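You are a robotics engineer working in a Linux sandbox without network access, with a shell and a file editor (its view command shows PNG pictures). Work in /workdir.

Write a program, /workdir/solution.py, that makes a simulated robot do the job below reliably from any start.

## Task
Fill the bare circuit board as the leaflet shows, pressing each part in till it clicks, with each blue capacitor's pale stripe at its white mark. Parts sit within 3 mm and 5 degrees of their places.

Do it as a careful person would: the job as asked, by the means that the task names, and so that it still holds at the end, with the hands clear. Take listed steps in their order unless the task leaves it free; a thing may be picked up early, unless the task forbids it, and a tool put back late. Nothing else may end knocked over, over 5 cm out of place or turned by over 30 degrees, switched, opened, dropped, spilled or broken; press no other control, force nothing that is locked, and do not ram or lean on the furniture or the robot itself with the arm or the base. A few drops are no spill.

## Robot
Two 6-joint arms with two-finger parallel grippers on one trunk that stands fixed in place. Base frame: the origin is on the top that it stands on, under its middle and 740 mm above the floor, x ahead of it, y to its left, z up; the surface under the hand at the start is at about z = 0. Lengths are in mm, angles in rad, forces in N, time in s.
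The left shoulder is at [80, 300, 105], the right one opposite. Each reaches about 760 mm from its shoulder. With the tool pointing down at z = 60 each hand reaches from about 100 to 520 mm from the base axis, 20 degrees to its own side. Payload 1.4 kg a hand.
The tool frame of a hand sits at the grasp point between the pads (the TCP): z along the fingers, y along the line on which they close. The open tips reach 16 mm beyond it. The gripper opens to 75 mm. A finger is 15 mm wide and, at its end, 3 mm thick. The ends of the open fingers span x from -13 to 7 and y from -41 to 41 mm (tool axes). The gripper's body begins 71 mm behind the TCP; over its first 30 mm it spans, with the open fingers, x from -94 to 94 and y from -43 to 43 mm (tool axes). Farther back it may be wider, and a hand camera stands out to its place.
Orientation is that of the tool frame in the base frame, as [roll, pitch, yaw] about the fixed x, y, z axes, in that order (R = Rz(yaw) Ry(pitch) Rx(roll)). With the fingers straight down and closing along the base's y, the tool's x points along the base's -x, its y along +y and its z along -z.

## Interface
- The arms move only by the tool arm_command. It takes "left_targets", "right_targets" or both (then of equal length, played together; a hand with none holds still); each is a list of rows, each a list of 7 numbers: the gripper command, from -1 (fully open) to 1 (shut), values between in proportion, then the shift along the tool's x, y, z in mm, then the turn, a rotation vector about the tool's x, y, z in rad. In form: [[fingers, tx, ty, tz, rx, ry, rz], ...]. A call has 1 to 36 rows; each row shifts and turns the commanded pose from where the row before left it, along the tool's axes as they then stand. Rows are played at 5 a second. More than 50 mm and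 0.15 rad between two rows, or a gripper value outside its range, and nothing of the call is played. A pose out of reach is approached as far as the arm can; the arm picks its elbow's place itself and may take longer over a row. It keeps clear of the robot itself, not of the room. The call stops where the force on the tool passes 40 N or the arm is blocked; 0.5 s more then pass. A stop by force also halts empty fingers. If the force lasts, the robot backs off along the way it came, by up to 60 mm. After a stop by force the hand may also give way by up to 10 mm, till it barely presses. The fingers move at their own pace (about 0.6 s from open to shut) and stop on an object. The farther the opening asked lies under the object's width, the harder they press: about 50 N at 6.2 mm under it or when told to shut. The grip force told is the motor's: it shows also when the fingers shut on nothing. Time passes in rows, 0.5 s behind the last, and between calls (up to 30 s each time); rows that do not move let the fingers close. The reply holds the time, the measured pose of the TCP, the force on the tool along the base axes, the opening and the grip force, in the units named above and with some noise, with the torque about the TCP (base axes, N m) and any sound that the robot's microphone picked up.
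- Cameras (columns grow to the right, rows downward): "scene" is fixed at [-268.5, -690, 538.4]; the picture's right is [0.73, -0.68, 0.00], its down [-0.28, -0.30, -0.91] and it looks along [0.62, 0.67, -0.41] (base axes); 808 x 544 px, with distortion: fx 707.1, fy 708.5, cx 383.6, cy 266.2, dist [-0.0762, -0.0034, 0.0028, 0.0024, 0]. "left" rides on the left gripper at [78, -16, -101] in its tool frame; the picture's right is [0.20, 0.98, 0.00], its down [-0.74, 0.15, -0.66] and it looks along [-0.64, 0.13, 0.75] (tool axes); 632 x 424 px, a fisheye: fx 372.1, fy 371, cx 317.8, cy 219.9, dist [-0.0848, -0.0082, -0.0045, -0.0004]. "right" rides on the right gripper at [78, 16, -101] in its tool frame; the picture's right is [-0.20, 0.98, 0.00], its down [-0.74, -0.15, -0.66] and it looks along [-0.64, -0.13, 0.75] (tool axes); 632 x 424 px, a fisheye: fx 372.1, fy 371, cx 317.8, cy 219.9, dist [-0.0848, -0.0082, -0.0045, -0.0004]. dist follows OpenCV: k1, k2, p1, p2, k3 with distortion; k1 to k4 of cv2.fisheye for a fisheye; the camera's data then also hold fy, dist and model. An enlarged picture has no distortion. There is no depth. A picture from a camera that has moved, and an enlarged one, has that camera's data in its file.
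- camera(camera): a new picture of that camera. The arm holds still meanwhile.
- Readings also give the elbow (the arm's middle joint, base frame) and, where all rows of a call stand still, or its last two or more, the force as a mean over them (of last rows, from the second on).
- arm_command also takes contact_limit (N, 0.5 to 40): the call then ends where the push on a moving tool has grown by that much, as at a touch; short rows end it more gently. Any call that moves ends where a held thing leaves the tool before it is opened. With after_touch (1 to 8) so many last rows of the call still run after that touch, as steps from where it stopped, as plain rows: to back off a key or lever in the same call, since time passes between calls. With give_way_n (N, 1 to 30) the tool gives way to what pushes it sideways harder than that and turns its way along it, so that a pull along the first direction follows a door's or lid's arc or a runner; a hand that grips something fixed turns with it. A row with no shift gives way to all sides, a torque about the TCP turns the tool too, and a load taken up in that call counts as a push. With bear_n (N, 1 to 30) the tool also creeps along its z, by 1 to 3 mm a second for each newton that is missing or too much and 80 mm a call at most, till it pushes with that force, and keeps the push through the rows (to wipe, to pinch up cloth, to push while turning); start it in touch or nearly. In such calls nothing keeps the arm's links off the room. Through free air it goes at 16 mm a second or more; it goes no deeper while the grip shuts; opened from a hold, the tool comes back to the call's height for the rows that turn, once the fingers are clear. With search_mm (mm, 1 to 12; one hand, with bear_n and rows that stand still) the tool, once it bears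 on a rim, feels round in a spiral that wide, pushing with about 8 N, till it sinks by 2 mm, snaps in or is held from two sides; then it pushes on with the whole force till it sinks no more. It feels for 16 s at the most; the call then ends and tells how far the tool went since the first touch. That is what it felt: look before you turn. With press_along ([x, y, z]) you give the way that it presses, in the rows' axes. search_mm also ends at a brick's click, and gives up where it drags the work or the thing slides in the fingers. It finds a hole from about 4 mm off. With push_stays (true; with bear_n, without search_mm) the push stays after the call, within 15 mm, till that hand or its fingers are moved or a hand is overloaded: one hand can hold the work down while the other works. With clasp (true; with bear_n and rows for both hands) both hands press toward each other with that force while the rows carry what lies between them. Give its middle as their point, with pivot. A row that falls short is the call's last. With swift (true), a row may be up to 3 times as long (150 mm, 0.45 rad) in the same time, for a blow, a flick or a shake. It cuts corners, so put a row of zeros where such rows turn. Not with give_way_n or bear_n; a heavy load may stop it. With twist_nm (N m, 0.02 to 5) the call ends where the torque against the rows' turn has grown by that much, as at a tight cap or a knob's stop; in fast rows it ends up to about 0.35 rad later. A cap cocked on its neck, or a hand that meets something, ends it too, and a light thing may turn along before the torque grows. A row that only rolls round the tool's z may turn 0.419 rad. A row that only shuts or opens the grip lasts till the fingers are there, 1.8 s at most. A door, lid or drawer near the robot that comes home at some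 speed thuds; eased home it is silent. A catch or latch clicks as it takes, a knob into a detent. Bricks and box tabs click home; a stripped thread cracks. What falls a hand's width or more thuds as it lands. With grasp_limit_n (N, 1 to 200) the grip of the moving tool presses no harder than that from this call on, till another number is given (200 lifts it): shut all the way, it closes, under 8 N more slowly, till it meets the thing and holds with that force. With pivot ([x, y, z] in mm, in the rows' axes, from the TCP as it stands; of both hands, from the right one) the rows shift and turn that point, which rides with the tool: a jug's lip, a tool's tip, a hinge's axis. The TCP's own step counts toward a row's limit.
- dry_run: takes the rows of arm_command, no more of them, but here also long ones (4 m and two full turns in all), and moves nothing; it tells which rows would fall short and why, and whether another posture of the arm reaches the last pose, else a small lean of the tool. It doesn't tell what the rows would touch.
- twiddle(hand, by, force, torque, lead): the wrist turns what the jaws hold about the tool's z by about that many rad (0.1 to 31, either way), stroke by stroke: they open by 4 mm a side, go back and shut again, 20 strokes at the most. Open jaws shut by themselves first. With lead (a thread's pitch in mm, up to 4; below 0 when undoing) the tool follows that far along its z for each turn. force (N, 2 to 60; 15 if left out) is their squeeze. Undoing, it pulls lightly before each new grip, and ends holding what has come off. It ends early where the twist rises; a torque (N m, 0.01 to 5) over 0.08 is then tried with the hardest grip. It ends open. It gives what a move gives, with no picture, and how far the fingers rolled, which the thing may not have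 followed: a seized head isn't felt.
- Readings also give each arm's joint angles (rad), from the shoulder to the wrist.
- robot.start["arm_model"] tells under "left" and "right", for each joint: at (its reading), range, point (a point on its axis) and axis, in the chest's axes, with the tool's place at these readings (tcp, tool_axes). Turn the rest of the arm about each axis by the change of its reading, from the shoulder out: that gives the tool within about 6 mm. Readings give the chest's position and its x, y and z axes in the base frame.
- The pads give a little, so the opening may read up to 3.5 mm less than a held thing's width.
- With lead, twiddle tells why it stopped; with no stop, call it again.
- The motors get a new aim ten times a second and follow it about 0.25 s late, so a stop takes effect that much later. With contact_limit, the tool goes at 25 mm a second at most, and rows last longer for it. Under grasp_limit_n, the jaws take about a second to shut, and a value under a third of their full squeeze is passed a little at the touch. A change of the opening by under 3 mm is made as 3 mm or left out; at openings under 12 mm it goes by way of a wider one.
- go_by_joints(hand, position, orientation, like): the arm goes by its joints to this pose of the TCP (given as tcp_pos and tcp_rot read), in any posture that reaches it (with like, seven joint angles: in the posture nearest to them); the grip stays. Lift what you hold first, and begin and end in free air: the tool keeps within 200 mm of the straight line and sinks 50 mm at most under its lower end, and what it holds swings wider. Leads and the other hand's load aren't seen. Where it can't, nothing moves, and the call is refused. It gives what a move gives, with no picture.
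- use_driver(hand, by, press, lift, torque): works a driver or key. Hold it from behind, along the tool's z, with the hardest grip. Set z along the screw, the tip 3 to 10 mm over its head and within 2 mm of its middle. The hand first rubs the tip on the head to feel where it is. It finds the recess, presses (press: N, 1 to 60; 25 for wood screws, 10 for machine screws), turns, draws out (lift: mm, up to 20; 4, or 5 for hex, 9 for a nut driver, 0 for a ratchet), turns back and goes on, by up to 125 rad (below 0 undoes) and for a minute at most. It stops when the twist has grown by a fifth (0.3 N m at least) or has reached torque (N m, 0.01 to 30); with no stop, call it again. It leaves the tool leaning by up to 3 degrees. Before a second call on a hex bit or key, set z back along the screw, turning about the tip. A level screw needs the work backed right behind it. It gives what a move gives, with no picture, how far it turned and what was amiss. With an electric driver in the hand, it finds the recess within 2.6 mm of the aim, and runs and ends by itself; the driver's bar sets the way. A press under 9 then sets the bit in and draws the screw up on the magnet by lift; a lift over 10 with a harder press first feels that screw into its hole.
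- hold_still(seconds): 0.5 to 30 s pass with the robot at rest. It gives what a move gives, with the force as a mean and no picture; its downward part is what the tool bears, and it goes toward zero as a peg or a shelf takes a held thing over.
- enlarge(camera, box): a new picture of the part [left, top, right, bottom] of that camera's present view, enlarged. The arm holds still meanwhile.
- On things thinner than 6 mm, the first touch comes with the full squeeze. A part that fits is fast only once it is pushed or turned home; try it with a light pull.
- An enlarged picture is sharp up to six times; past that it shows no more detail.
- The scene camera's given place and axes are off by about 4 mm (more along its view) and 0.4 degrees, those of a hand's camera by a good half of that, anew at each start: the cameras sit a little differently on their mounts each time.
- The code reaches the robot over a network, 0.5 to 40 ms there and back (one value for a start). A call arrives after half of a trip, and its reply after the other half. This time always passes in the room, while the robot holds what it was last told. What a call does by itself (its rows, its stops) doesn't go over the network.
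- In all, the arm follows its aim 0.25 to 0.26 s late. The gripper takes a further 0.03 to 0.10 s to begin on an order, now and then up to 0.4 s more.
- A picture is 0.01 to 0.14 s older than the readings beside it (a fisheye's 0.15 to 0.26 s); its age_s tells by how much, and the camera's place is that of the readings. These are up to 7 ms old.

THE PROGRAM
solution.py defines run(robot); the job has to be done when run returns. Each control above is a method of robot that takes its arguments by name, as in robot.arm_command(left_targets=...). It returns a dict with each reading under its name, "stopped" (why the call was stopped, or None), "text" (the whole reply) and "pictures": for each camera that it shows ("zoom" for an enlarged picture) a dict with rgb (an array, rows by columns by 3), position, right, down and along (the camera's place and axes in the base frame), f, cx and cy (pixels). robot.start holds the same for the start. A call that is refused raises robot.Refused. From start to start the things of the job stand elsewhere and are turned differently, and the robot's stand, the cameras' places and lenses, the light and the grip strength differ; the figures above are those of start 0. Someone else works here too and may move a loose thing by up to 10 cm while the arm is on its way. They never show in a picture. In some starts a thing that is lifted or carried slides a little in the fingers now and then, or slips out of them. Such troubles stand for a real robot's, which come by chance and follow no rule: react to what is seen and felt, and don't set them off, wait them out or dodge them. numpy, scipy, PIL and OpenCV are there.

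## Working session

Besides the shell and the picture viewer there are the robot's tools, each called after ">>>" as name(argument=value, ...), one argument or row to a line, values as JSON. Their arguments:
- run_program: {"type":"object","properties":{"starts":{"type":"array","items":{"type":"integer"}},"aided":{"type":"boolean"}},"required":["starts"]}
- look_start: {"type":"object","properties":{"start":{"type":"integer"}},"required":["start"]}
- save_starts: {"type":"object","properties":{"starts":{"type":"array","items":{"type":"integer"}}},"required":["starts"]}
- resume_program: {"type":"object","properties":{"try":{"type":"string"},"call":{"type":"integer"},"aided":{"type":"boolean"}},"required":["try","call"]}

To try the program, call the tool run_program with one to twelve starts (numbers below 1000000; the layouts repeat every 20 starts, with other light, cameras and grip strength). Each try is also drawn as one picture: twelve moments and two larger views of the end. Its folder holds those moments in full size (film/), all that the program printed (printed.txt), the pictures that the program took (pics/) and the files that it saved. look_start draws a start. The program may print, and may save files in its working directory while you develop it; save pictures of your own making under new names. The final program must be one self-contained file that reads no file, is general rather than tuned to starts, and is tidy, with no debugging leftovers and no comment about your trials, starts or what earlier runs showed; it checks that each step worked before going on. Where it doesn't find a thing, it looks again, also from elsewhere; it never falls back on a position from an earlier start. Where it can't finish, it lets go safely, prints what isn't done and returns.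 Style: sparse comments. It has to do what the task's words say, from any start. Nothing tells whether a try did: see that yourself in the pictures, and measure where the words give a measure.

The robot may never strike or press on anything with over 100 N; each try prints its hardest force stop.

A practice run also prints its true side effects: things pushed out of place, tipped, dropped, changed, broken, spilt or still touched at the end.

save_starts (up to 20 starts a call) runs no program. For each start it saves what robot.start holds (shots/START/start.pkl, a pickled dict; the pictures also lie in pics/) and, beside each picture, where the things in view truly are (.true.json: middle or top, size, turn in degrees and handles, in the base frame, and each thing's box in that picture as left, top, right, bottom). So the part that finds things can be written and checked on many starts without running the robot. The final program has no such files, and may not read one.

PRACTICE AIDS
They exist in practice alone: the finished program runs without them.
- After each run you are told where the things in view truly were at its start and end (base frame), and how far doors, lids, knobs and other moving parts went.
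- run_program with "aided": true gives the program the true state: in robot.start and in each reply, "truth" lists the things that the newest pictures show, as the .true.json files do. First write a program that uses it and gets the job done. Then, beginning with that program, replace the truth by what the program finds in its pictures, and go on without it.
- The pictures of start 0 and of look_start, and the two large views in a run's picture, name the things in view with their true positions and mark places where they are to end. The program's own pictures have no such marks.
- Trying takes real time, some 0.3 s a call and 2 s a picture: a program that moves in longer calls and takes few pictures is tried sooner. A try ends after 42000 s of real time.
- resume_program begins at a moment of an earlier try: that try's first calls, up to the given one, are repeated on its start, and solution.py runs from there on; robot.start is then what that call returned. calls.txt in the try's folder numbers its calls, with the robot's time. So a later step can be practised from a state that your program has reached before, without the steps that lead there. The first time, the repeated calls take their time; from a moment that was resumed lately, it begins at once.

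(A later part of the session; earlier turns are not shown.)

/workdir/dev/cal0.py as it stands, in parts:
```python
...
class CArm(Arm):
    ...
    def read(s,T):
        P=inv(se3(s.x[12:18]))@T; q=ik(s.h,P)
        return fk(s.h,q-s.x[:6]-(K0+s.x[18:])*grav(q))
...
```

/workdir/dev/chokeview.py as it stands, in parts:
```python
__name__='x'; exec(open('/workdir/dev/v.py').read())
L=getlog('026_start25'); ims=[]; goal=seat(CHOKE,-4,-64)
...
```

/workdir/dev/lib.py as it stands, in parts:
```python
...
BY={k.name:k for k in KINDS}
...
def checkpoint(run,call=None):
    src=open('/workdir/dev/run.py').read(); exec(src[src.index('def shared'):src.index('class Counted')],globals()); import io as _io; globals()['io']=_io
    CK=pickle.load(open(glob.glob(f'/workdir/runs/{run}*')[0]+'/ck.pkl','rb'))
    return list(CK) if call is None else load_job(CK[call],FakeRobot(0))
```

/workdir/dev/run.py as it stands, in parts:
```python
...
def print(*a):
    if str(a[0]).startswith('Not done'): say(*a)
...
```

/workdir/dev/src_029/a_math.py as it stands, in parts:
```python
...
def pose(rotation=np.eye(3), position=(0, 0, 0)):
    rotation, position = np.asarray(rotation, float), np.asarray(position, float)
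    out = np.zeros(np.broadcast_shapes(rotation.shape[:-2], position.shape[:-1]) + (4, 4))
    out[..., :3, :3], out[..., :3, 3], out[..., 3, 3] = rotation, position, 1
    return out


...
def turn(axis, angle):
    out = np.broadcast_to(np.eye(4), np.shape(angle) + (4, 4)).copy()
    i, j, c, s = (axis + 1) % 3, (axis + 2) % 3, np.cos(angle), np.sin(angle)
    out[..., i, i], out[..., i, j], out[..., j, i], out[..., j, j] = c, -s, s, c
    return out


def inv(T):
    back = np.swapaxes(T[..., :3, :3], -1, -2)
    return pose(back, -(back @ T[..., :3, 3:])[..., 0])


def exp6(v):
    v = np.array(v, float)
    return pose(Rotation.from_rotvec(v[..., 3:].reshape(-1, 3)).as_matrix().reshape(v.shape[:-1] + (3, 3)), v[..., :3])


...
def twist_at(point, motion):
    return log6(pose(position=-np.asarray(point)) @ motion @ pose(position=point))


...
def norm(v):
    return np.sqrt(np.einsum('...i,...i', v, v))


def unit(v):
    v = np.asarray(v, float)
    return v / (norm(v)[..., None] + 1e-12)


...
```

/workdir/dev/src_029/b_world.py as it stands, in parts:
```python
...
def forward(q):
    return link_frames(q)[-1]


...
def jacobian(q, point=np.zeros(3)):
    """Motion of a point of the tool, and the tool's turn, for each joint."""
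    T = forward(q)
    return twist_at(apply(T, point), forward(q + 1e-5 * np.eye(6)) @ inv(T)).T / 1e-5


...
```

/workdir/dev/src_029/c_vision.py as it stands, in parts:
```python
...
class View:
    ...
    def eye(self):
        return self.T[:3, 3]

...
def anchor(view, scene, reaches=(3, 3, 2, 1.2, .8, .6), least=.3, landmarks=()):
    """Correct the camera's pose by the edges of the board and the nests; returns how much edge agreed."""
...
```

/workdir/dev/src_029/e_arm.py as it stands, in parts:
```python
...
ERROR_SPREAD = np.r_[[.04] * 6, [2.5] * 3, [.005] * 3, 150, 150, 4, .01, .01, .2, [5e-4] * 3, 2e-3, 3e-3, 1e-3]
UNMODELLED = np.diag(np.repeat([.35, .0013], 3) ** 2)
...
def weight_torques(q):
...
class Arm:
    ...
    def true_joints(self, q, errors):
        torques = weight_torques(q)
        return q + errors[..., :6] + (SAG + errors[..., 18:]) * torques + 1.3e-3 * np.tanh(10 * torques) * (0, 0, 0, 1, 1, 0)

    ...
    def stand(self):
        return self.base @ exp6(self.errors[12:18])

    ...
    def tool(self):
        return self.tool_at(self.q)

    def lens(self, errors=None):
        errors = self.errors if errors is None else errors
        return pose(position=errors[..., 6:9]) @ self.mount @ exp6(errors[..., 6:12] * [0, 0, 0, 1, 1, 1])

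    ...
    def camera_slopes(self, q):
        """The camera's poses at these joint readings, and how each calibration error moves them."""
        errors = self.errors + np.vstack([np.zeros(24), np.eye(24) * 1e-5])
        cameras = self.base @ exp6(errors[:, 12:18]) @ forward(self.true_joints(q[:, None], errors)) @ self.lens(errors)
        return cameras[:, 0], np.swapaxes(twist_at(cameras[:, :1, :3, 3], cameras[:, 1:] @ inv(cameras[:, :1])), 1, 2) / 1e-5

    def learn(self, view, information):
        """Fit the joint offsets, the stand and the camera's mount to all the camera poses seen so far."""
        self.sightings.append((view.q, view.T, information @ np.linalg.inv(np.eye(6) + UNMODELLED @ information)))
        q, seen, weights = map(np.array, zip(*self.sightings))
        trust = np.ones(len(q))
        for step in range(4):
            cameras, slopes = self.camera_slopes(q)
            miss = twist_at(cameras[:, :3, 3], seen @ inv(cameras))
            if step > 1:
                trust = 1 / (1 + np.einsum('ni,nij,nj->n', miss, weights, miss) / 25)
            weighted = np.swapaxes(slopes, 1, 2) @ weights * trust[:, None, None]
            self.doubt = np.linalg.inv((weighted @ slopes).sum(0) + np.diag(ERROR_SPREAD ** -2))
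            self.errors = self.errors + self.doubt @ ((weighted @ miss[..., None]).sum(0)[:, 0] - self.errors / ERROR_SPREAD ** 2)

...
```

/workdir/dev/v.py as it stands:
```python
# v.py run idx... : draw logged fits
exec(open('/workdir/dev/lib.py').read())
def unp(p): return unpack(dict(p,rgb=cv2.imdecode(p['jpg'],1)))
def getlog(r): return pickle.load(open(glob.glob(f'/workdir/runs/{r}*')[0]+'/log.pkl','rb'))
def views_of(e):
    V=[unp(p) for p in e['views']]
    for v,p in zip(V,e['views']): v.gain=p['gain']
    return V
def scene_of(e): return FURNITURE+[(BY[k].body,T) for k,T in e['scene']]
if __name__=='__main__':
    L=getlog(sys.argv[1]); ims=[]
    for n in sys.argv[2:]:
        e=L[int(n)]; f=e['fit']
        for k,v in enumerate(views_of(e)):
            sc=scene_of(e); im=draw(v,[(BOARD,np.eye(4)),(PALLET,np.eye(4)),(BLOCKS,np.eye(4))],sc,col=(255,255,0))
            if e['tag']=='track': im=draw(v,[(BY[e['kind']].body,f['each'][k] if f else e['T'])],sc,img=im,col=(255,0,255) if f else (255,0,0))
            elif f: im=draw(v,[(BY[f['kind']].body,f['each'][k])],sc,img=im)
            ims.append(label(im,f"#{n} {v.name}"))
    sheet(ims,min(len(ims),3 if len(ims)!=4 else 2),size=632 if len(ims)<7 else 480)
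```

```bash
cd /workdir && cat > /tmp/an.py <<'E'
exec(open('/workdir/dev/v.py').read().split("if __name__")[0])
np.set_printoptions(precision=1,suppress=True,linewidth=200)
run=sys.argv[1]
j=checkpoint(run,checkpoint(run)[-1])
a=j.arms[int(sys.argv[2])]
q,seen,W=map(np.array,zip(*a.sightings))
cams,sl=a.camera_slopes(q); miss=twist_at(cams[:,:3,3],seen@inv(cams))
chi=np.einsum('ni,nij,nj->n',miss,W,miss)
for k in range(len(q)):
    print(k,np.degrees(q[k]).round(),miss[k]*np.repeat([1,57.3],3),round(chi[k]),weight_torques(q[k])[1:5])
E
python /tmp/an.py 029_start29 0
```

```text
0 [-50.  -2.  89.  68.   8.  96.] [ 0.4  0.   0.9 -0.1  0.1 -0.1] 7 [ 5.8  6.   0.7 -0.1]
1 [-43.   3.  91.  56.   8.  85.] [-0.2 -0.7  0.2 -0.  -0.  -0.1] 6 [ 6.8  6.4  0.9 -0.1]
2 [ -3.   9. 101.  69. -51. 111.] [-0.  -0.1  0.1 -0.1  0.   0. ] 1 [7.1 5.6 0.  0.5]
3 [-74.  20.  88.  74.  42. -75.] [-0.3 -1.2  0.7  0.3 -0.  -0. ] 28 [ 8.7  5.6 -0.  -0.4]
4 [ -2. -34. 150.   5. -42. 102.] [ 0.5 -0.2 -0.6 -0.1 -0.1  0. ] 8 [1.7 6.9 1.3 0.2]
5 [-33.  25.  62.  72.  -7. -51.] [-0.7 -0.1  0.5  0.  -0.1  0.1] 6 [9.8 5.9 0.6 0.1]
6 [ -31.  -23.  134.   16.  -18. -100.] [ 0.2  0.1 -0.5 -0.1  0.1  0.1] 7 [3.4 7.  1.4 0.1]
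7 [ -71.  -39.  155.    3.   33. -110.] [ 1.6  1.1 -0.6 -0.1  0.3 -0.2] 41 [ 1.3  7.   1.4 -0.2]
8 [-47.  18.  91.  78.  36. -74.] [ 0.3 -0.2  0.6 -0.   0.  -0.1] 5 [ 8.2  5.4 -0.2 -0.3]
9 [ 28. -21. 135.  48. -40. 108.] [ 0.3 -0.7 -0.2  0.1  0.1  0.2] 9 [2.7 6.1 0.5 0.4]
10 [-19.  11.  98.  67.  26. -93.] [-0.1 -0.5 -0.  -0.   0.   0.1] 3 [ 7.5  5.8  0.1 -0.3]
11 [-15.  17.  93.  72. -31.  87.] [ 0.6  0.5  0.7 -0.1 -0.1  0.1] 14 [ 8.2  5.6 -0.1  0.3]
12 [ -17.    2.   91.   81.  -11. -109.] [ 0.3 -0.3  0.3 -0.  -0.   0.1] 3 [6.  5.7 0.2 0.1]
13 [ -9.  12. 101.  58.  39. -95.] [-0.2 -0.6  0.2  0.   0.1 -0. ] 2 [ 7.7  5.8  0.2 -0.4]
14 [-29.  17.  87.  67.  15. -94.] [ 0.1 -0.3  0.5  0.1 -0.  -0.1] 3 [ 8.6  5.9  0.3 -0.2]
15 [-48. -25. 122.  77.  -6.  57.] [-0.1 -0.   0.4 -0.   0.  -0.1] 2 [1.9 5.7 0.2 0.1]
16 [ -1.  10.  97.  37. -34.  92.] [ 0.1  0.8 -0.4  0.  -0.1  0.1] 9 [8.2 6.6 0.9 0.3]
17 [ -6.  16.  86.  59. -14.   2.] [ 0.9 -0.   0.4  0.1 -0.3  0.2] 27 [8.7 6.2 0.5 0.1]
18 [  1.  28.  70.  80. -25. -95.] [-0.3 -0.6 -0.5 -0.  -0.2  0.2] 12 [9.9 5.6 0.1 0.3]
19 [ -31.   32.   70.   78.   21. -102.] [-0.   0.1  0.  -0.1  0.   0. ] 1 [10.5  5.6 -0.  -0.2]
20 [  4.  -5. 117.  29.  -9.  40.] [ 0.6 -0.1 -0.4  0.2 -0.  -0. ] 4 [5.8 6.7 1.1 0.1]
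21 [ -8.  21.  76.  78.  20. 113.] [ 0.3  0.3  0.5 -0.1  0.   0.1] 2 [ 9.   5.7  0.2 -0.2]
22 [-41. -45. 167. -14.   1.  67.] [ 1.6  0.9 -0.2 -0.   0.   0.2] 37 [ 0.7  7.1  1.7 -0. ]
23 [-29. -15. 159. -33. -43. -97.] [ 0.2  0.8 -0.4 -0.1  0.1  0.1] 10 [3.5 5.9 1.4 0.1]
24 [-27. -64. 169.   4.  -4.  61.] [-3.3  1.6  0.9 -0.1 -0.2  0.2] 133 [-0.9  7.3  1.7  0. ]
25 [-52.  28.  56.  71. -20.  33.] [ 0.1  0.2 -0.5  0.  -0.  -0.1] 3 [10.2  5.9  0.7  0.2]
26 [-34. -23. 138.  17. -32. 112.] [ 0.4  1.  -0.1 -0.1  0.  -0. ] 8 [3.2 6.8 1.2 0.2]
27 [-60.  23.  71.  63.  18. -12.] [ 0.   0.1  0.1  0.  -0.   0. ] 0 [ 9.7  6.2  0.7 -0.2]
28 [-38.  37.  66.  55. -45.  79.] [-1.   1.2 -0.3 -0.   0.  -0.1] 18 [11.6  6.2  0.6  0.4]
29 [-58.  20.  70.  83. -27. -33.] [ 0.3 -0.3 -0.6 -0.1 -0.1 -0.1] 5 [8.7 5.6 0.2 0.3]
30 [-58.  23.  70.  79. -23.  92.] [-0.5  0.8  0.4 -0.1  0.1 -0.3] 16 [9.2 5.7 0.2 0.2]
31 [-42.  34.  70.  69.  -2. -44.] [-0.4  0.6 -0.1  0.   0.  -0. ] 4 [10.9  5.8  0.2  0. ]
32 [-45.  43.  57.  75.  -2. -41.] [-2.2  1.2 -1.2 -0.   0.1  0.1] 65 [11.9  5.8  0.2  0. ]
33 [ 22.  34.  95.  82. -57. 107.] [-0.3 -1.4  0.5 -0.  -0.1 -0. ] 18 [ 9.6  4.5 -0.7  0.4]
34 [-73. -16. 129.  36.  47.  16.] [-1.3 -0.9 -0.3  0.1 -0.1 -0.1] 23 [ 3.8  6.3  0.8 -0.4]
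35 [-40.  16.  95.  52. -13. -44.] [-0.4 -0.5  0.3  0.1 -0.1  0.2] 10 [8.6 6.1 0.5 0.1]
36 [-52.  47.  46.  82.  -2. -35.] [-4.2  0.9 -1.5  0.1  0.1  0.2] 165 [12.3  5.6  0.2  0. ]
37 [-77.  -5. 147. -11.  44. -95.] [ 0.3  0.1  0.4  0.1 -0.  -0.1] 6 [ 4.9  5.8  1.1 -0.3]
38 [-23.  31.  73.  71.  -1. 102.] [ 0.1  0.2 -0.8  0.1  0.   0.1] 8 [10.5  5.8  0.1  0. ]
39 [-43. -15. 132.  13.  -7. -76.] [ 0.8 -0.2 -0.2 -0.   0.2  0. ] 9 [4.6 6.9 1.3 0. ]
40 [  5.  41.  75.  66. -62.  89.] [-0.4 -0.2  0.2 -0.1 -0.   0.2] 6 [11.5  5.5 -0.   0.5]
41 [-33.  33.  68.  62.  -8. -23.] [-0.   0.4 -0.5  0.1  0.1 -0. ] 6 [11.   6.1  0.5  0.1]
```

View /workdir/a.png

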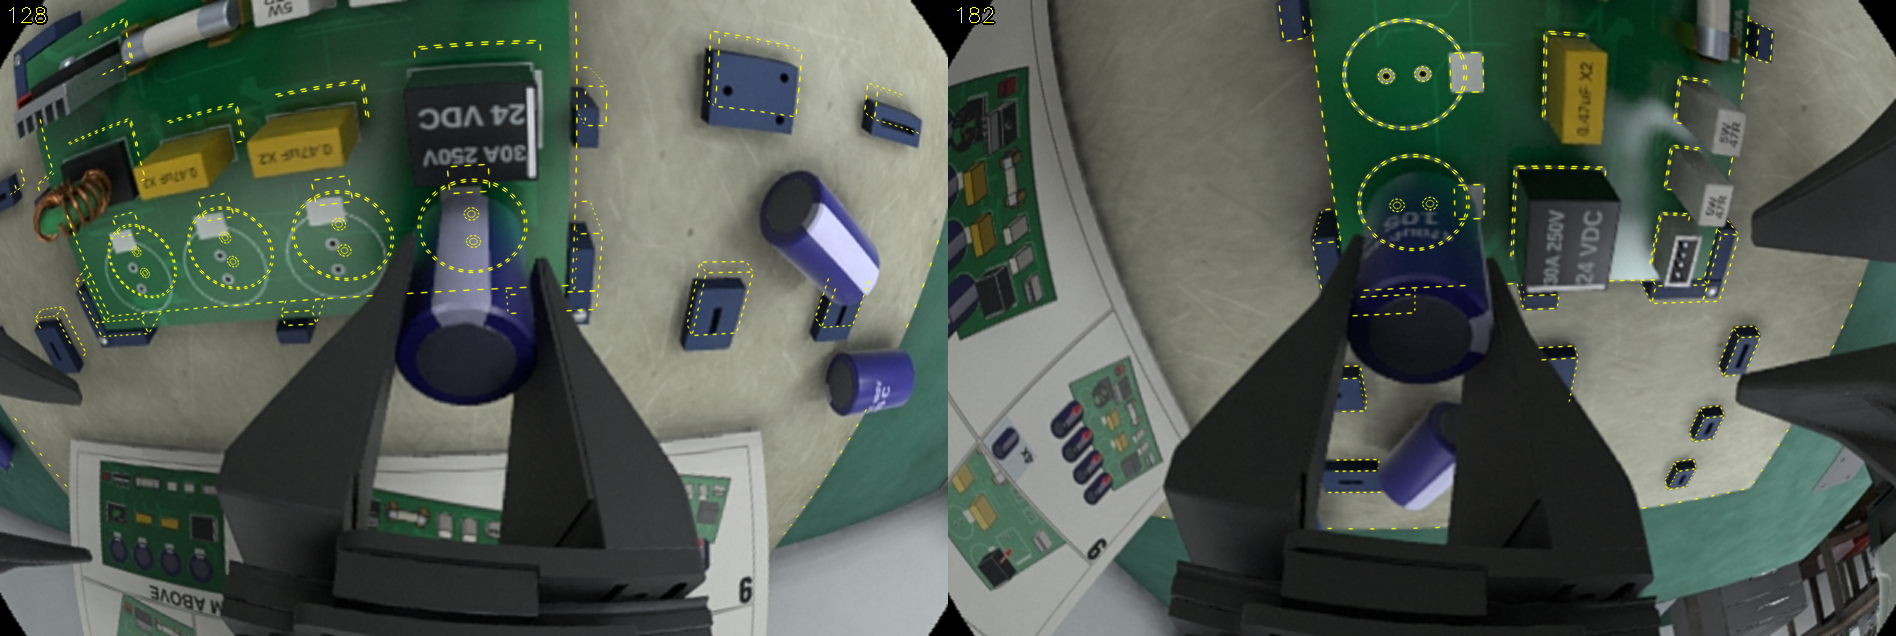

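```bash
cd /workdir && cat > /tmp/an.py <<'E'
exec(open('/workdir/dev/v.py').read().split("if __name__")[0])
np.set_printoptions(precision=1,suppress=True,linewidth=200)
run=sys.argv[1]
j=checkpoint(run,checkpoint(run)[-1])
a=j.arms[int(sys.argv[2])]
S=list(a.sightings)
if run=='029_start29':
    e=getlog(run)[128]; v=views_of(e)[0]; 
    for r in ((14,12,10,8,8,6,5),(4,3,2,1.2,.8,.6)):
        v.sureness=np.diag(np.repeat([10,.03],3)**-2.); print(anchor(v,scene_of(e),r,0)[1:])
    S.append((e['q'],v.T,np.eye(6)))
q,seen,W=map(np.array,zip(*S))
cams,sl=a.camera_slopes(q); tool=seen@inv(a.lens()); 
miss=twist_at(tool[:,:3,3],seen@inv(cams))
read=a.stand@forward(q); tot=twist_at(tool[:,:3,3],tool@inv(read)); rel=inv(a.stand)@tool
print(a.errors[12:18],a.stand[:3,3],a.foot[:3,3])
for k in np.argsort(norm(rel[:,:2,3])):
    az=np.arctan2(rel[k,1,3],rel[k,0,3]); R=turn(Z,-az)[:3,:3]
    print(k,np.degrees(q[k]).round(),'r%.0f z%.0f'%(norm(rel[k,:2,3]),rel[k,2,3]),'res',R@miss[k,:3],R@miss[k,3:]*57.3,'tot',R@tot[k,:3],'%.1f'%norm(tot[k,:3]))
E
python /tmp/an.py 029_start29 0
```

```text
(np.float64(2251.1660455534225), np.float64(0.7974205673095288))
(np.float64(1751.2353964401261), np.float64(0.6202799174243562))
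[ -2.  -35.2  -5.   -0.   -0.    0. ] [-322.2  264.7  100. ] [ 59.8 299.9 105. ]
15 [-48. -25. 122.  77.  -6.  57.] r142 z30 res [ 0.1 -0.2  0.3] [-0.1 -0.  -0.1] tot [-24.   -2.6   1.5] 24.2
24 [-27. -64. 169.   4.  -4.  61.] r242 z-11 res [-3.9 -0.4  1.3] [ 0.  -0.3  0.2] tot [-17.2   3.  -21.5] 27.7
9 [ 28. -21. 135.  48. -40. 108.] r260 z29 res [ 0.2 -0.5 -0.2] [0.1 0.1 0.2] tot [-16.1  -7.9  -9.1] 20.1
34 [-73. -16. 129.  36.  47.  16.] r267 z18 res [-0.1 -1.7 -0.2] [ 0.2  0.  -0.1] tot [-16.8  11.1  -1.2] 20.2
22 [-41. -45. 167. -14.   1.  67.] r290 z-5 res [ 0.1  2.2 -0.2] [-0.   0.   0.2] tot [-13.    6.7 -24.4] 28.5
4 [ -2. -34. 150.   5. -42. 102.] r295 z65 res [ 0.7  0.1 -0.5] [-0.  -0.1  0. ] tot [ -8.   -1.9 -19.2] 20.9
7 [ -71.  -39.  155.    3.   33. -110.] r296 z57 res [ 0.   1.3 -0.6] [-0.3  0.1 -0.2] tot [ -8.1   7.4 -14.3] 18.0
12 [ -17.    2.   91.   81.  -11. -109.] r301 z63 res [ 0.5 -0.2  0.3] [-0.  -0.   0.1] tot [-18.7   4.   -3.2] 19.4
26 [-34. -23. 138.  17. -32. 112.] r327 z54 res [-0.4  0.7 -0.1] [-0.1 -0.1 -0. ] tot [-13.9  -1.6 -18.6] 23.3
8 [-47.  18.  91.  78.  36. -74.] r332 z50 res [ 0.3 -0.1  0.6] [-0.   0.  -0.1] tot [-9.1  7.1  4.6] 12.4
29 [-58.  20.  70.  83. -27. -33.] r334 z69 res [ 0.5  0.1 -0.4] [ 0.  -0.1 -0.1] tot [-19.4   3.7  -2.8] 20.0
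0 [-50.  -2.  89.  68.   8.  96.] r339 z104 res [0.4 0.1 0.7] [-0.1 -0.  -0.1] tot [-23.5   3.3 -10. ] 25.8
11 [-15.  17.  93.  72. -31.  87.] r341 z26 res [0.5 0.7 0.6] [-0.  -0.2  0.1] tot [-19.5  -2.8  -2.1] 19.8
10 [-19.  11.  98.  67.  26. -93.] r343 z33 res [-0.1 -0.5 -0. ] [-0.   0.   0.1] tot [-14.1   7.2  -0.5] 15.8
37 [-77.  -5. 147. -11.  44. -95.] r345 z-4 res [-0.   0.3  0.3] [ 0.1  0.1 -0.1] tot [-9.5  7.  -8.8] 14.7
20 [  4.  -5. 117.  29.  -9.  40.] r348 z8 res [ 0.6  0.1 -0.3] [ 0.2  0.  -0. ] tot [-21.7   3.6 -13.8] 26.0
2 [ -3.   9. 101.  69. -51. 111.] r349 z79 res [ 0.1 -0.2  0.1] [-0.1 -0.   0. ] tot [-14.6  -5.6  -5.4] 16.5
6 [ -31.  -23.  134.   16.  -18. -100.] r355 z50 res [ 0.3  0.1 -0.2] [-0.2  0.   0.1] tot [-13.6   4.  -18.3] 23.1
23 [-29. -15. 159. -33. -43. -97.] r360 z-5 res [-0.2  0.7 -0.1] [-0.1 -0.   0.1] tot [ -8.1   2.8 -20.5] 22.2
17 [ -6.  16.  86.  59. -14.   2.] r360 z16 res [1.2 0.7 0.9] [ 0.2 -0.2  0.2] tot [-21.2   5.6  -4.4] 22.3
35 [-40.  16.  95.  52. -13. -44.] r362 z-27 res [ 0.3 -0.2  0.2] [ 0.1 -0.   0.2] tot [-20.8   6.   -4.4] 22.1
39 [-43. -15. 132.  13.  -7. -76.] r364 z12 res [ 0.7  0.3 -0.1] [-0.1  0.1  0. ] tot [-15.3   6.6 -15.7] 22.9
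33 [ 22.  34.  95.  82. -57. 107.] r365 z-2 res [-0.1 -1.4  0.4] [-0.  -0.1 -0. ] tot [-13.1  -6.3   1.7] 14.6
3 [-74.  20.  88.  74.  42. -75.] r365 z65 res [ 0.2 -0.4  0.6] [ 0.2  0.2 -0. ] tot [-9.1  6.1  3. ] 11.3
13 [ -9.  12. 101.  58.  39. -95.] r367 z39 res [-0.4 -0.4  0.2] [ 0.   0.1 -0. ] tot [-12.1   6.4  -1.3] 13.8
1 [-43.   3.  91.  56.   8.  85.] r379 z79 res [ 0.5 -0.6  0.2] [-0.  -0.  -0.1] tot [-23.4   3.2 -12.3] 26.6
21 [ -8.  21.  76.  78.  20. 113.] r382 z31 res [0.1 0.2 0.4] [-0.1  0.   0.1] tot [-24.6   4.7  -3.7] 25.3
14 [-29.  17.  87.  67.  15. -94.] r383 z26 res [ 0.1 -0.2  0.5] [ 0.1  0.  -0.1] tot [-16.4   7.   -2.4] 18.0
18 [  1.  28.  70.  80. -25. -95.] r389 z10 res [ 0.2 -0.6 -0.4] [-0.  -0.2  0.2] tot [-19.4   2.3  -4.2] 20.0
30 [-58.  23.  70.  79. -23.  92.] r393 z77 res [-0.6 -0.4  0.3] [-0.1 -0.  -0.3] tot [-22.4  -1.7  -6.3] 23.3
31 [-42.  34.  70.  69.  -2. -44.] r396 z-30 res [-0.7  0.2 -0.1] [-0.  0. -0.] tot [-20.6   8.   -0.7] 22.2
42 [-28.  44.  52.  79.  -1.  17.] r402 z-26 res [-6.1 -0.6 -2.2] [-0.1  0.3  0.2] tot [-29.2   6.3  -1.2] 29.9
27 [-60.  23.  71.  63.  18. -12.] r408 z57 res [-0.1  0.1  0.1] [ 0. -0.  0.] tot [-20.    9.7  -3.7] 22.5
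38 [-23.  31.  73.  71.  -1. 102.] r414 z-23 res [-0.3  0.3 -0.7] [0.  0.1 0.1] tot [-25.8   1.8  -5.2] 26.3
5 [-33.  25.  62.  72.  -7. -51.] r416 z69 res [-0.4 -0.3  0.5] [ 0.1 -0.1  0.1] tot [-20.    6.8  -6.2] 22.0
19 [ -31.   32.   70.   78.   21. -102.] r417 z15 res [-0.1 -0.2  0.1] [-0.1  0.   0. ] tot [-15.3   6.3  -1.4] 16.6
32 [-45.  43.  57.  75.  -2. -41.] r417 z-35 res [-2.5 -0.6 -1.2] [-0.1  0.1  0.1] tot [-22.7   7.3  -1.4] 23.8
36 [-52.  47.  46.  82.  -2. -35.] r423 z-19 res [-3.5 -2.4 -1.6] [-0.   0.1  0.2] tot [-23.9   5.4  -1.7] 24.6
41 [-33.  33.  68.  62.  -8. -23.] r427 z-14 res [-0.4  0.3 -0.7] [-0.   0.1 -0. ] tot [-22.3   7.4  -5.8] 24.2
25 [-52.  28.  56.  71. -20.  33.] r428 z90 res [-0.1  0.1 -0.5] [ 0.   0.  -0.1] tot [-21.8   3.2 -10.6] 24.5
16 [ -1.  10.  97.  37. -34.  92.] r435 z76 res [-0.   1.  -0.3] [ 0.1 -0.1  0.1] tot [-16.5  -0.3 -16.8] 23.5
40 [  5.  41.  75.  66. -62.  89.] r455 z26 res [-0.1 -0.4  0.3] [-0.1 -0.   0.2] tot [-12.8  -4.   -6.7] 15.0
28 [-38.  37.  66.  55. -45.  79.] r489 z53 res [-1.5 -0.3 -0.3] [-0.1 -0.  -0.1] tot [-17.6  -1.8 -13.3] 22.1
```

```bash
cd /workdir && cat > dev/resid.py <<'E'
exec(open('/workdir/dev/v.py').read().split("if __name__")[0])
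np.set_printoptions(precision=1,suppress=True,linewidth=200)
for r in sys.argv[1:]:
  for d in sorted(glob.glob(f'/workdir/runs/{r}*')):
    run=d.split('/')[-1]; j=checkpoint(run,checkpoint(run)[-1])
    for a in j.arms:
        q,seen,W=map(np.array,zip(*a.sightings))
        cams,sl=a.camera_slopes(q); tool=seen@inv(a.lens()); miss=twist_at(tool[:,:3,3],seen@inv(cams))
        n=norm(miss[:,:3]); o=np.argsort(-n)[:3]
        print(run,a.name[0],np.degrees(a.errors[:6]),'med %.1f'%np.median(n),'q3 %.0f..%.0f'%(*np.degrees([q[:,2].min(),q[:,2].max()]),),*[f'| {n[k]:.1f}@{np.degrees(q[k,1:4]).round()}' for k in o])
E
python dev/resid.py 029 026; sed -n '/^def link_frames/,/^def pressing/p' src/a_math.py | head -90
```

```text
029_start29 l [ 0.   0.3  0.2  5.1  1.  -3.6] med 0.8 q3 46..169 | 4.5@[47. 46. 82.] | 4.2@[-64. 169.   4.] | 2.8@[43. 57. 75.]
029_start29 r [ 0.   0.4  0.9 -1.4 -1.7 -1. ] med 0.6 q3 28..162 | 1.6@[19. 84. 83.] | 1.6@[-12. 143.  -2.] | 1.3@[ -3. 130.   9.]
029_start46 l [ 0.  -0.2 -0.6  0.8 -2.9  0.2] med 0.4 q3 63..167 | 1.0@[16. 99. 65.] | 1.0@[-26. 139.  53.] | 1.0@[ 13. 101.  67.]
029_start46 r [-0.  -0.1  0.1  0.1 -0.1  0.8] med 0.5 q3 50..168 | 1.9@[ 12. 100.  42.] | 1.4@[-28. 153.  -7.] | 1.2@[10. 94. 79.]
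029_start47 l [-0.   0.2 -0.2  1.1  1.2 -1.4] med 0.6 q3 36..166 | 1.6@[36. 63. 54.] | 1.5@[35. 99. 82.] | 1.2@[  4. 112.  53.]
029_start47 r [ 0.   0.4  0.   3.7  0.8 -0.9] med 0.6 q3 32..159 | 1.6@[34. 69. 74.] | 1.4@[-59. 159.  22.] | 1.3@[22. 95. 69.]
026_start25 l [ 0.  -0.4 -0.1 -2.8 -0.8  0.1] med 0.5 q3 26..155 | 1.6@[61. 26. 70.] | 1.6@[-28. 143.  23.] | 1.5@[-13. 139.  15.]
026_start25 r [-0.  -0.  -0.1  0.9 -0.2 -0.5] med 0.5 q3 37..160 | 1.4@[25. 92. 81.] | 1.2@[ -4. 126.  41.] | 1.2@[-20. 112.  76.]
026_start46 l [ 0.  -0.2 -0.6  0.8 -2.9  0.2] med 0.4 q3 65..156 | 1.0@[-26. 139.  53.] | 0.9@[ 13. 101.  67.] | 0.8@[ 13. 100.  82.]
026_start46 r [-0.  -0.3  0.6  0.  -0.1  0.8] med 0.5 q3 50..158 | 1.2@[ 12. 124.  68.] | 1.2@[10. 94. 79.] | 1.1@[-18. 134.  40.]
026_start47 l [-0.   0.1 -0.   1.1  1.1 -1.4] med 0.4 q3 31..154 | 1.0@[23. 87. 73.] | 1.0@[  7. 100.  62.] | 1.0@[13. 90. 67.]
026_start47 r [ 0.   0.5  0.3  3.7  0.8 -0.9] med 0.5 q3 49..154 | 1.9@[-19. 128.  45.] | 1.3@[43. 49. 71.] | 1.2@[16. 92. 65.]
```

```bash
cd /workdir && sed -n '1,125p' src/a_math.py
```

```text
"""Fill the circuit board: find each part, turn it upright between the two hands, and press it home.

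The world frame is the board's: x away from the robot, y to its left, z up from the mat; lengths in mm.
"""
import contextlib
import functools
import itertools
import re

import cv2
import numpy as np
from scipy import ndimage
from scipy.optimize import least_squares
from scipy.spatial import ConvexHull
from scipy.spatial.transform import Rotation

X, Y, Z = range(3)
UP = np.array([0., 0., 1.])
RANDOM = np.random.default_rng(0)


# ---------------------------------------------------------------- poses

def pose(rotation=np.eye(3), position=(0, 0, 0)):
    rotation, position = np.asarray(rotation, float), np.asarray(position, float)
    out = np.zeros(np.broadcast_shapes(rotation.shape[:-2], position.shape[:-1]) + (4, 4))
    out[..., :3, :3], out[..., :3, 3], out[..., 3, 3] = rotation, position, 1
    return out


def shift(x=0, y=0, z=0):
    return pose(position=np.stack(np.broadcast_arrays(x, y, z), -1))


def turn(axis, angle):
    out = np.broadcast_to(np.eye(4), np.shape(angle) + (4, 4)).copy()
    i, j, c, s = (axis + 1) % 3, (axis + 2) % 3, np.cos(angle), np.sin(angle)
    out[..., i, i], out[..., i, j], out[..., j, i], out[..., j, j] = c, -s, s, c
    return out


def inv(T):
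    back = np.swapaxes(T[..., :3, :3], -1, -2)
    return pose(back, -(back @ T[..., :3, 3:])[..., 0])


def exp6(v):
    v = np.array(v, float)
    return pose(Rotation.from_rotvec(v[..., 3:].reshape(-1, 3)).as_matrix().reshape(v.shape[:-1] + (3, 3)), v[..., :3])


def log6(T):
    spin = Rotation.from_matrix(T[..., :3, :3].reshape(-1, 3, 3)).as_rotvec()
    return np.concatenate([T[..., :3, 3], spin.reshape(T.shape[:-2] + (3,))], -1)


def about(point, twist):
    """The world motion that shifts and turns about a point."""
    return pose(position=point) @ exp6(twist) @ pose(position=-np.asarray(point))


def twist_at(point, motion):
    return log6(pose(position=-np.asarray(point)) @ motion @ pose(position=point))


def apply(T, points):
    points = np.asarray(points)
    if points.ndim == 1:
        return T[..., :3, :3] @ points + T[..., :3, 3]
    return points @ np.swapaxes(T[..., :3, :3], -1, -2) + T[..., None, :3, 3]


def norm(v):
    return np.sqrt(np.einsum('...i,...i', v, v))


def unit(v):
    v = np.asarray(v, float)
    return v / (norm(v)[..., None] + 1e-12)


def angle_between(A, B):
    return np.arccos(np.clip(((A[..., :3, :3] * B[..., :3, :3]).sum((-1, -2)) - 1) / 2, -1, 1))


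def grid(*axes):
    return np.stack(np.meshgrid(*axes, indexing='ij'), -1).reshape(-1, len(axes))


# ---------------------------------------------------------------- shapes

class Solid:
    """A convex piece of one colour; outlined is how much its edges count in a picture."""

    def __init__(self, corners, paint, outlined=1.):
        corners = np.asarray(corners, float)
        hull = ConvexHull(corners)
        first = (np.abs(hull.equations[:, None] - hull.equations).max(2) < 1e-4).argmax(1)
        self.planes = hull.equations[np.unique(first)].astype(np.float32)
        self.corners, self.paint, self.outlined = corners[hull.vertices], paint, outlined
        self.low, self.high = corners.min(0), corners.max(0)
        self.centre = (self.low + self.high) / 2
        self.radius = norm(self.corners - self.centre).max()
        self.triangles = [(corners[t], e[:3]) for t, e in zip(hull.simplices, hull.equations)]
        self.edges = [(*corners[np.delete(hull.simplices[i], k)], hull.equations[i, :3], hull.equations[j, :3])
                      for i, row in enumerate(hull.neighbors) for k, j in enumerate(row) if first[i] < first[j]]

    def distance(self, points):
        return (self.planes[:, :3] @ points.T + self.planes[:, 3:]).max(0)


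def box(xs, ys, zs, paint, outlined=1.):
    return Solid(grid(*[(-s / 2, s / 2) if np.isscalar(s) else s for s in (xs, ys, zs)]), paint, outlined)


def circle(radius, z=0, x=0, y=0, sides=32):
    a = np.arange(sides) * 2 * np.pi / sides
    return np.stack([x + radius * np.cos(a), y + radius * np.sin(a), z + 0 * a], 1)


def rectangle(length, width, z=0, x=0, y=0):
    return np.array([(x + i * length / 2, y + j * width / 2, z) for i, j in ((1, 1), (-1, 1), (-1, -1), (1, -1))])


def lathe(profile, paint, T=np.eye(4), sides=32, outlined=1.):
```

```bash
cd /workdir && sed -n '185,245p' src/a_math.py; cat > /tmp/an2.py <<'E'
exec(open('/workdir/dev/v.py').read().split("if __name__")[0])
np.set_printoptions(precision=2,suppress=True,linewidth=200)
BRD={'029_start29':(403,30),'029_start47':(403,-20),'026_start47':(403,-20),'029_start46':(353,30)}
def data(run,k):
    j=checkpoint(run,checkpoint(run)[-1]); a=j.arms[k]; S=list(a.sightings)
    if run=='029_start29' and k==0:
        e=getlog(run)[128]; v=views_of(e)[0]
        for r in ((14,12,10,8,8,6,5),(4,3,2,1.2,.8,.6)):
            v.sureness=np.diag(np.repeat([10,.03],3)**-2.); H=anchor(v,scene_of(e),r,0)[0]
        S.append((e['q'],v.T,H@np.linalg.inv(np.eye(6)+UNMODELLED@H)))
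    return a,*map(np.array,zip(*S))
for run,k in (('029_start29',0),('029_start47',1),('026_start25',0),('029_start46',0)):
    a,q,seen,W=data(run,k); Lw=np.array([np.linalg.cholesky(w+1e-9*np.eye(6)).T for w in W])
    J=np.array([jacobian(x) for x in q])
    print(run,k,'stand shift',a.stand[:3,3]+(*BRD.get(run,(0,0)),0)-a.foot[:3,3])
    for lam in (None,0,10,20,40):
        def model(x):
            e=x[:24]; t=a.true_joints(q,e)
            if lam is not None:
                Js=J*np.array([1,1,1,300,300,300])[:,None]; 
                t=t+(np.swapaxes(Js,1,2)@np.linalg.solve(Js@np.swapaxes(Js,1,2)+lam**2*np.eye(6),np.r_[x[24:],0,0,0][None,:,None].repeat(len(q),0)))[...,0]
            return a.base@exp6(e[12:18])@forward(t)@a.lens(e)
        def res(x):
            c=model(x); m=twist_at(c[:,:3,3],seen@inv(c))
            return np.r_[(Lw@m[...,None]).ravel(),x[:24]/ERROR_SPREAD,x[24:]/30]
        best=None
        for s0 in ((20,-5,-5),(-10,0,0)):
            x0=np.r_[a.errors,s0]; x0[12:15]-=np.array(s0)*(lam is not None)
            r=least_squares(res,x0,x_scale=np.r_[ERROR_SPREAD.clip(0,5),5,5,5])
            if best is None or r.cost<best.cost: best=r
        c=model(best.x); m=norm(twist_at(c[:,:3,3],seen@inv(c))[:,:3])
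        print('  ',lam,'chi %.0f'%(2*best.cost),'s',best.x[24:],'off',np.degrees(best.x[:6]),'worst',np.sort(m)[-3:])
E
python /tmp/an2.py
```

```text
    """Distance along each unit ray to the first solid of the scene, that solid's paint, and its body's index."""
    rays = rays.astype(np.float32)
    depth, paint, owner = np.full(len(rays), 1e4, np.float32), np.zeros(len(rays), int), np.full(len(rays), -1)

    def towards(directions, offset, radius):
        return directions @ offset.astype(np.float32) > (np.sqrt(offset @ offset - radius ** 2)
                                                         if offset @ offset > radius ** 2 else -1e9)

    for index, (body, T) in enumerate(scene):
        near = np.flatnonzero(towards(rays, apply(T, body.centre) - origin, body.radius))
        if not len(near):
            continue
        start, local = apply(inv(T), origin), rays[near] @ T[:3, :3].astype(np.float32)
        for solid in body.solids:
            some = np.flatnonzero(towards(local, solid.centre - start, solid.radius))
            height = (solid.planes[:, :3] @ start + solid.planes[:, 3]).astype(np.float32)
            if not len(some) or height.max() <= 0:
                continue
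            rate = solid.planes[:, :3] @ local[some].T
            front = height > 0
            enter = (height[front, None] / np.maximum(-rate[front], 1e-9)).max(0)
            leave = (-height[~front, None] / np.maximum(rate[~front], 1e-9)).min(0)
            hit = (enter < leave) & (enter < depth[near[some]])
            where = near[some[hit]]
            depth[where], paint[where], owner[where] = enter[hit], PAINTS.index(solid.paint), index
    return depth, paint, owner


def in_sight(scene, origin, points, slack=.4):
    return cast(scene, origin, unit(points - origin))[0] > norm(points - origin) - slack


def clearance(scene, points, radii=0., most=10.):
    """Least gap between the scene and each set of balls (..., n, 3), up to a limit."""
    shape = points.shape[:-1]
    flat = points.reshape(-1, 3).astype(np.float32)
    radii = np.broadcast_to(np.float32(radii), shape).ravel()
    gap = np.full(len(flat), most, np.float32)
    for body, T in scene:
        corners = apply(T, body.corners)
        near = np.flatnonzero(flat[:, Z] - radii < corners[:, Z].max() + most)
        for axis in (X, Y):
            value, reach = flat[near, axis], radii[near] + most
            near = near[(value > corners[:, axis].min() - reach) & (value < corners[:, axis].max() + reach)]
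        if not len(near):
            continue
        local, reach = apply(inv(T).astype(np.float32), flat[near]), radii[near] + most
        columns = np.ascontiguousarray(local.T)
        low, high = columns.min(1) - reach.max(), columns.max(1) + reach.max()
        for solid in body.solids:
            if (solid.low > high).any() or (solid.high < low).any():
                continue
            middle, half = np.float32(solid.centre)[:, None], np.float32(solid.high - solid.low)[:, None] / 2
            some = np.flatnonzero((np.abs(columns - middle) - half).max(0) < reach)
            if len(some):
                where = near[some]
                gap[where] = np.minimum(gap[where], solid.distance(local[some]) - radii[where])
    return gap.reshape(shape).min(-1)
029_start29 0 stand shift [21.03 -5.16 -4.98]
   None chi 975 s [0. 0. 0.] off [ 0.    0.3  -0.1   5.23  1.02 -3.57] worst [3.35 3.83 4.98]
   0 chi 556 s [26.36 -9.73 -7.52] off [ 0.    0.92 -0.18  5.1   1.04 -3.61] worst [2.24 2.38 2.65]
   10 chi 555 s [26.26 -9.12 -7.26] off [ 0.    0.85 -0.17  5.13  1.03 -3.61] worst [2.2  2.45 2.46]
   20 chi 589 s [25.27 -7.27 -6.45] off [ 0.    0.64 -0.12  5.23  1.02 -3.6 ] worst [2.   2.25 2.63]
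   40 chi 795 s [13.3  -2.76 -1.04] off [ 0.    0.2   0.03  5.29  1.01 -3.57] worst [2.74 3.12 3.4 ]
029_start47 1 stand shift [16.04 -1.57 -2.6 ]
   None chi 497 s [-0. -0. -0.] off [ 0.01  0.43 -0.05  3.71  0.75 -0.92] worst [1.25 1.31 1.61]
   0 chi 484 s [6.11 2.71 1.1 ] off [ 0.01  0.48 -0.01  3.67  0.75 -0.92] worst [1.21 1.21 1.63]
   10 chi 485 s [5.22 2.63 0.81] off [ 0.01  0.46 -0.    3.67  0.75 -0.92] worst [1.21 1.21 1.63]
   20 chi 490 s [ 3.09  1.94 -0.48] off [ 0.01  0.43 -0.    3.69  0.75 -0.92] worst [1.21 1.23 1.63]
   40 chi 496 s [ 1.    0.3  -0.62] off [ 0.01  0.42 -0.03  3.71  0.75 -0.92] worst [1.23 1.32 1.63]
026_start25 0 stand shift [-364.7   120.48   -0.33]
   None chi 501 s [-0. -0. -0.] off [ 0.01 -0.36 -0.15 -2.8  -0.78  0.12] worst [1.5  1.59 1.73]
   0 chi 482 s [-10.82  -5.57   3.68] off [ 0.01 -0.35 -0.14 -2.81 -0.74  0.13] worst [1.45 1.64 1.65]
   10 chi 480 s [-12.77  -3.14   3.42] off [ 0.01 -0.28 -0.17 -2.84 -0.75  0.12] worst [1.46 1.57 1.64]
   20 chi 498 s [-3.61 -0.04  3.85] off [ 0.01 -0.32 -0.18 -2.81 -0.76  0.12] worst [1.5  1.59 1.61]
   40 chi 496 s [-0.79  1.02  3.35] off [ 0.01 -0.32 -0.15 -2.84 -0.78  0.12] worst [1.53 1.55 1.72]
029_start46 0 stand shift [ 0.31  3.64 -2.28]
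   None chi 212 s [-0. -0. -0.] off [ 0.03 -0.15 -0.67  0.82 -2.9   0.18] worst [0.96 0.96 1.09]
   0 chi 202 s [-1.86  5.28 -2.73] off [ 0.03 -0.14 -0.67  0.83 -2.88  0.18] worst [0.94 0.94 1.04]
   10 chi 202 s [-2.88  5.33 -2.67] off [ 0.03 -0.13 -0.69  0.83 -2.87  0.18] worst [0.94 0.94 1.04]
   20 chi 202 s [-4.33  4.87 -0.95] off [ 0.03 -0.09 -0.72  0.81 -2.88  0.19] worst [0.9  0.94 1.09]
   40 chi 200 s [-3.05  1.76  4.38] off [ 0.03 -0.04 -0.68  0.73 -2.89  0.18] worst [0.89 1.06 1.13]
```

```bash
cd /workdir && sed -n '/^# -* the arm/,/^def pressing/p' src/b_world.py | head -90; grep -n "def jacobian" -A12 src/*.py | head -30; cat > /tmp/an3.py <<'E'
exec(open('/tmp/an2.py').read().split("for run,k in")[0])
a,q,seen,W=data('029_start29',0); Lw=np.array([np.linalg.cholesky(w+1e-9*np.eye(6)).T for w in W])
def lin(q,s,lam=10,w=300):
    J=np.array([jacobian(x) for x in q]); Js=J*np.array([1,1,1,w,w,w])[:,None]
    return (np.swapaxes(Js,1,2)@np.linalg.solve(Js@np.swapaxes(Js,1,2)+lam**2*np.eye(6),np.broadcast_to(np.r_[s,0,0,0],(len(q),6))[...,None]))[...,0]
V={'A':lambda t,s:t+lin(q,s),'At':lambda t,s:t+lin(t,s),'A2':lambda t,s:t+lin(q,s,1),
   'half':lambda t,s:t+lin(t+lin(t,s)/2,s,20),'B':lambda t,s:t+lin(t+lin(t,s),s,20),
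   'w1000':lambda t,s:t+lin(t,s,30,1000),'w1000q':lambda t,s:t+lin(q,s,30,1000)}
for name,f in V.items():
    def model(x):
        e=x[:24]; return a.base@exp6(e[12:18])@forward(f(a.true_joints(q,e),x[24:]))@a.lens(e)
    def res(x):
        c=model(x); m=twist_at(c[:,:3,3],seen@inv(c)); return np.r_[(Lw@m[...,None]).ravel(),x[:24]/ERROR_SPREAD,x[24:]/30]
    x0=np.r_[a.errors,20,-5,-5]; x0[12:15]-=x0[24:]
    r=least_squares(res,x0,x_scale=np.r_[ERROR_SPREAD.clip(0,5),5,5,5],max_nfev=15)
    c=model(r.x); M=twist_at(c[:,:3,3],seen@inv(c)); m=norm(M[:,:3]); o=np.argsort(-m)[:4]
    print(name,'chi %.0f'%(2*r.cost),'s',r.x[24:],'stand',(a.base@exp6(r.x[12:18]))[:3,3]+(403,30,0)-a.foot[:3,3],'off',np.degrees(r.x[:6]),'worst',o,m[o])
E
python /tmp/an3.py
```

```text
src/b_world.py:164:def jacobian(q, point=np.zeros(3)):
src/b_world.py-165-    """Motion of a point of the tool, and the tool's turn, for each joint."""
src/b_world.py-166-    T = forward(q)
src/b_world.py-167-    return twist_at(apply(T, point), forward(q + 1e-5 * np.eye(6)) @ inv(T)).T / 1e-5
src/b_world.py-168-
src/b_world.py-169-
src/b_world.py-170-def slack(q):
src/b_world.py-171-    return np.nan_to_num(np.minimum(q - LOW, HIGH - q).min(-1), nan=-9)
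src/b_world.py-172-
src/b_world.py-173-
src/b_world.py-174-def finger_section(z):
src/b_world.py-175-    zs, backs, thicknesses = np.array(FINGER_SECTIONS)[::-1].T
src/b_world.py-176-    return np.interp(z, zs, backs), np.interp(z, zs, thicknesses)
A chi 555 s [26.26 -9.12 -7.26] stand [-5.37  3.65  3.18] off [ 0.    0.85 -0.17  5.13  1.03 -3.61] worst [24 36 42 34] [2.46 2.45 2.2  2.02]
At chi 730 s [19.2  -8.58 -3.8 ] stand [ 1.19  3.66 -1.22] off [ 0.21  0.46 -0.22  5.2   1.01 -3.58] worst [42 24 36  7] [3.01 2.62 2.57 2.28]
A2 chi 556 s [26.36 -9.73 -7.51] stand [-5.77  4.37  3.63] off [ 0.    0.92 -0.18  5.1   1.04 -3.61] worst [24 36 42 34] [2.65 2.38 2.24 2.09]
half chi 780 s [ 33.05 -10.07 -14.02] stand [-10.99   4.68   8.03] off [ 0.03  0.    0.16  5.21  1.01 -3.55] worst [24 36 22 42] [2.91 2.83 2.6  2.54]
B chi 941 s [ 5.03  0.56 10.27] stand [ 15.8   -5.23 -15.14] off [ 0.67  0.25  0.02  5.16  1.01 -3.56] worst [42 36 24  7] [4.79 3.57 3.13 2.33]
w1000 chi 712 s [16.34 -6.76 -2.17] stand [ 5.11  1.22 -3.12] off [ 0.    0.3  -0.06  5.2   1.01 -3.58] worst [42 36  7 22] [2.97 2.83 2.57 2.31]
w1000q chi 570 s [23.12 -7.41 -4.81] stand [-0.8   1.38 -0.12] off [ 0.    0.55  0.04  5.19  1.04 -3.61] worst [36 22 42  7] [2.85 2.41 2.22 2.13]
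```

```bash
cd /workdir && cat > dev/anchortest.py <<'E'
exec(open('/workdir/dev/v.py').read().split("if __name__")[0])
import copy
rng=np.random.default_rng(1); FINE=(4,3,2,1.2,.8,.6)
E_=[]
for r in('029_start29','029_start46','029_start47'):
    L=getlog(r); E_+=[e for e in L if e['tag']=='sight'][::3]
def go(v,e,T,passes):
    v=copy.copy(v); v.T=T; sc=scene_of(e); marks=[(BY[k].bulk,t) for k,t in e['scene'] if abs(t[0,3])<60 and abs(t[1,3])<95]
    for reaches,sp in passes:
        v.sureness=np.diag(np.repeat([sp,.012],3)**-2.); o=anchor(v,sc,reaches,0,marks)
    return v.T,o[2],o[1]
S={'now':[((7,7,5,5)+FINE,3)],'two':[((7,7,5,5),5),(FINE,3)],'wide':[((14,12,10,8,7,6,5),8),(FINE,3)]}
R={}
t0=time.time()
for e in E_:
    v=views_of(e)[0]; T0,s0,l0=go(v,e,v.T,S['wide']); c=T0[:3,3]+150*T0[:3,2]
    for d in(0,4,8,12):
        T=pose(position=d*unit(rng.normal(0,1,3)*(1,1,.5)))@T0
        for n,p in S.items():
            T1,s,l=go(v,e,T,p); R.setdefault((d,n),[]).append((norm(twist_at(c,T1@inv(T0))[:3]),s,l))
for k,x in R.items():
    x=np.array(x); ok=x[:,0]<1; print(k,'ok %d/%d'%(ok.sum(),len(x)),'support ok min %.2f'%x[ok,1].min(initial=1),'bad max %.2f'%x[~ok,1].max(initial=0),'len',int(x[ok,2].min(initial=9999)))
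print(time.time()-t0)
E
python dev/anchortest.py
```

```text
(0, 'now') ok 32/32 support ok min 0.40 bad max 0.00 len 860
(0, 'two') ok 32/32 support ok min 0.40 bad max 0.00 len 859
(0, 'wide') ok 32/32 support ok min 0.41 bad max 0.00 len 856
(4, 'now') ok 32/32 support ok min 0.40 bad max 0.00 len 844
(4, 'two') ok 32/32 support ok min 0.40 bad max 0.00 len 861
(4, 'wide') ok 32/32 support ok min 0.40 bad max 0.00 len 856
(8, 'now') ok 3/32 support ok min 0.41 bad max 0.27 len 1211
(8, 'two') ok 3/32 support ok min 0.41 bad max 0.29 len 1313
(8, 'wide') ok 19/32 support ok min 0.37 bad max 0.32 len 834
(12, 'now') ok 0/32 support ok min 1.00 bad max 0.27 len 9999
(12, 'two') ok 0/32 support ok min 1.00 bad max 0.26 len 9999
(12, 'wide') ok 7/32 support ok min 0.40 bad max 0.36 len 1064
36.02432632446289
```

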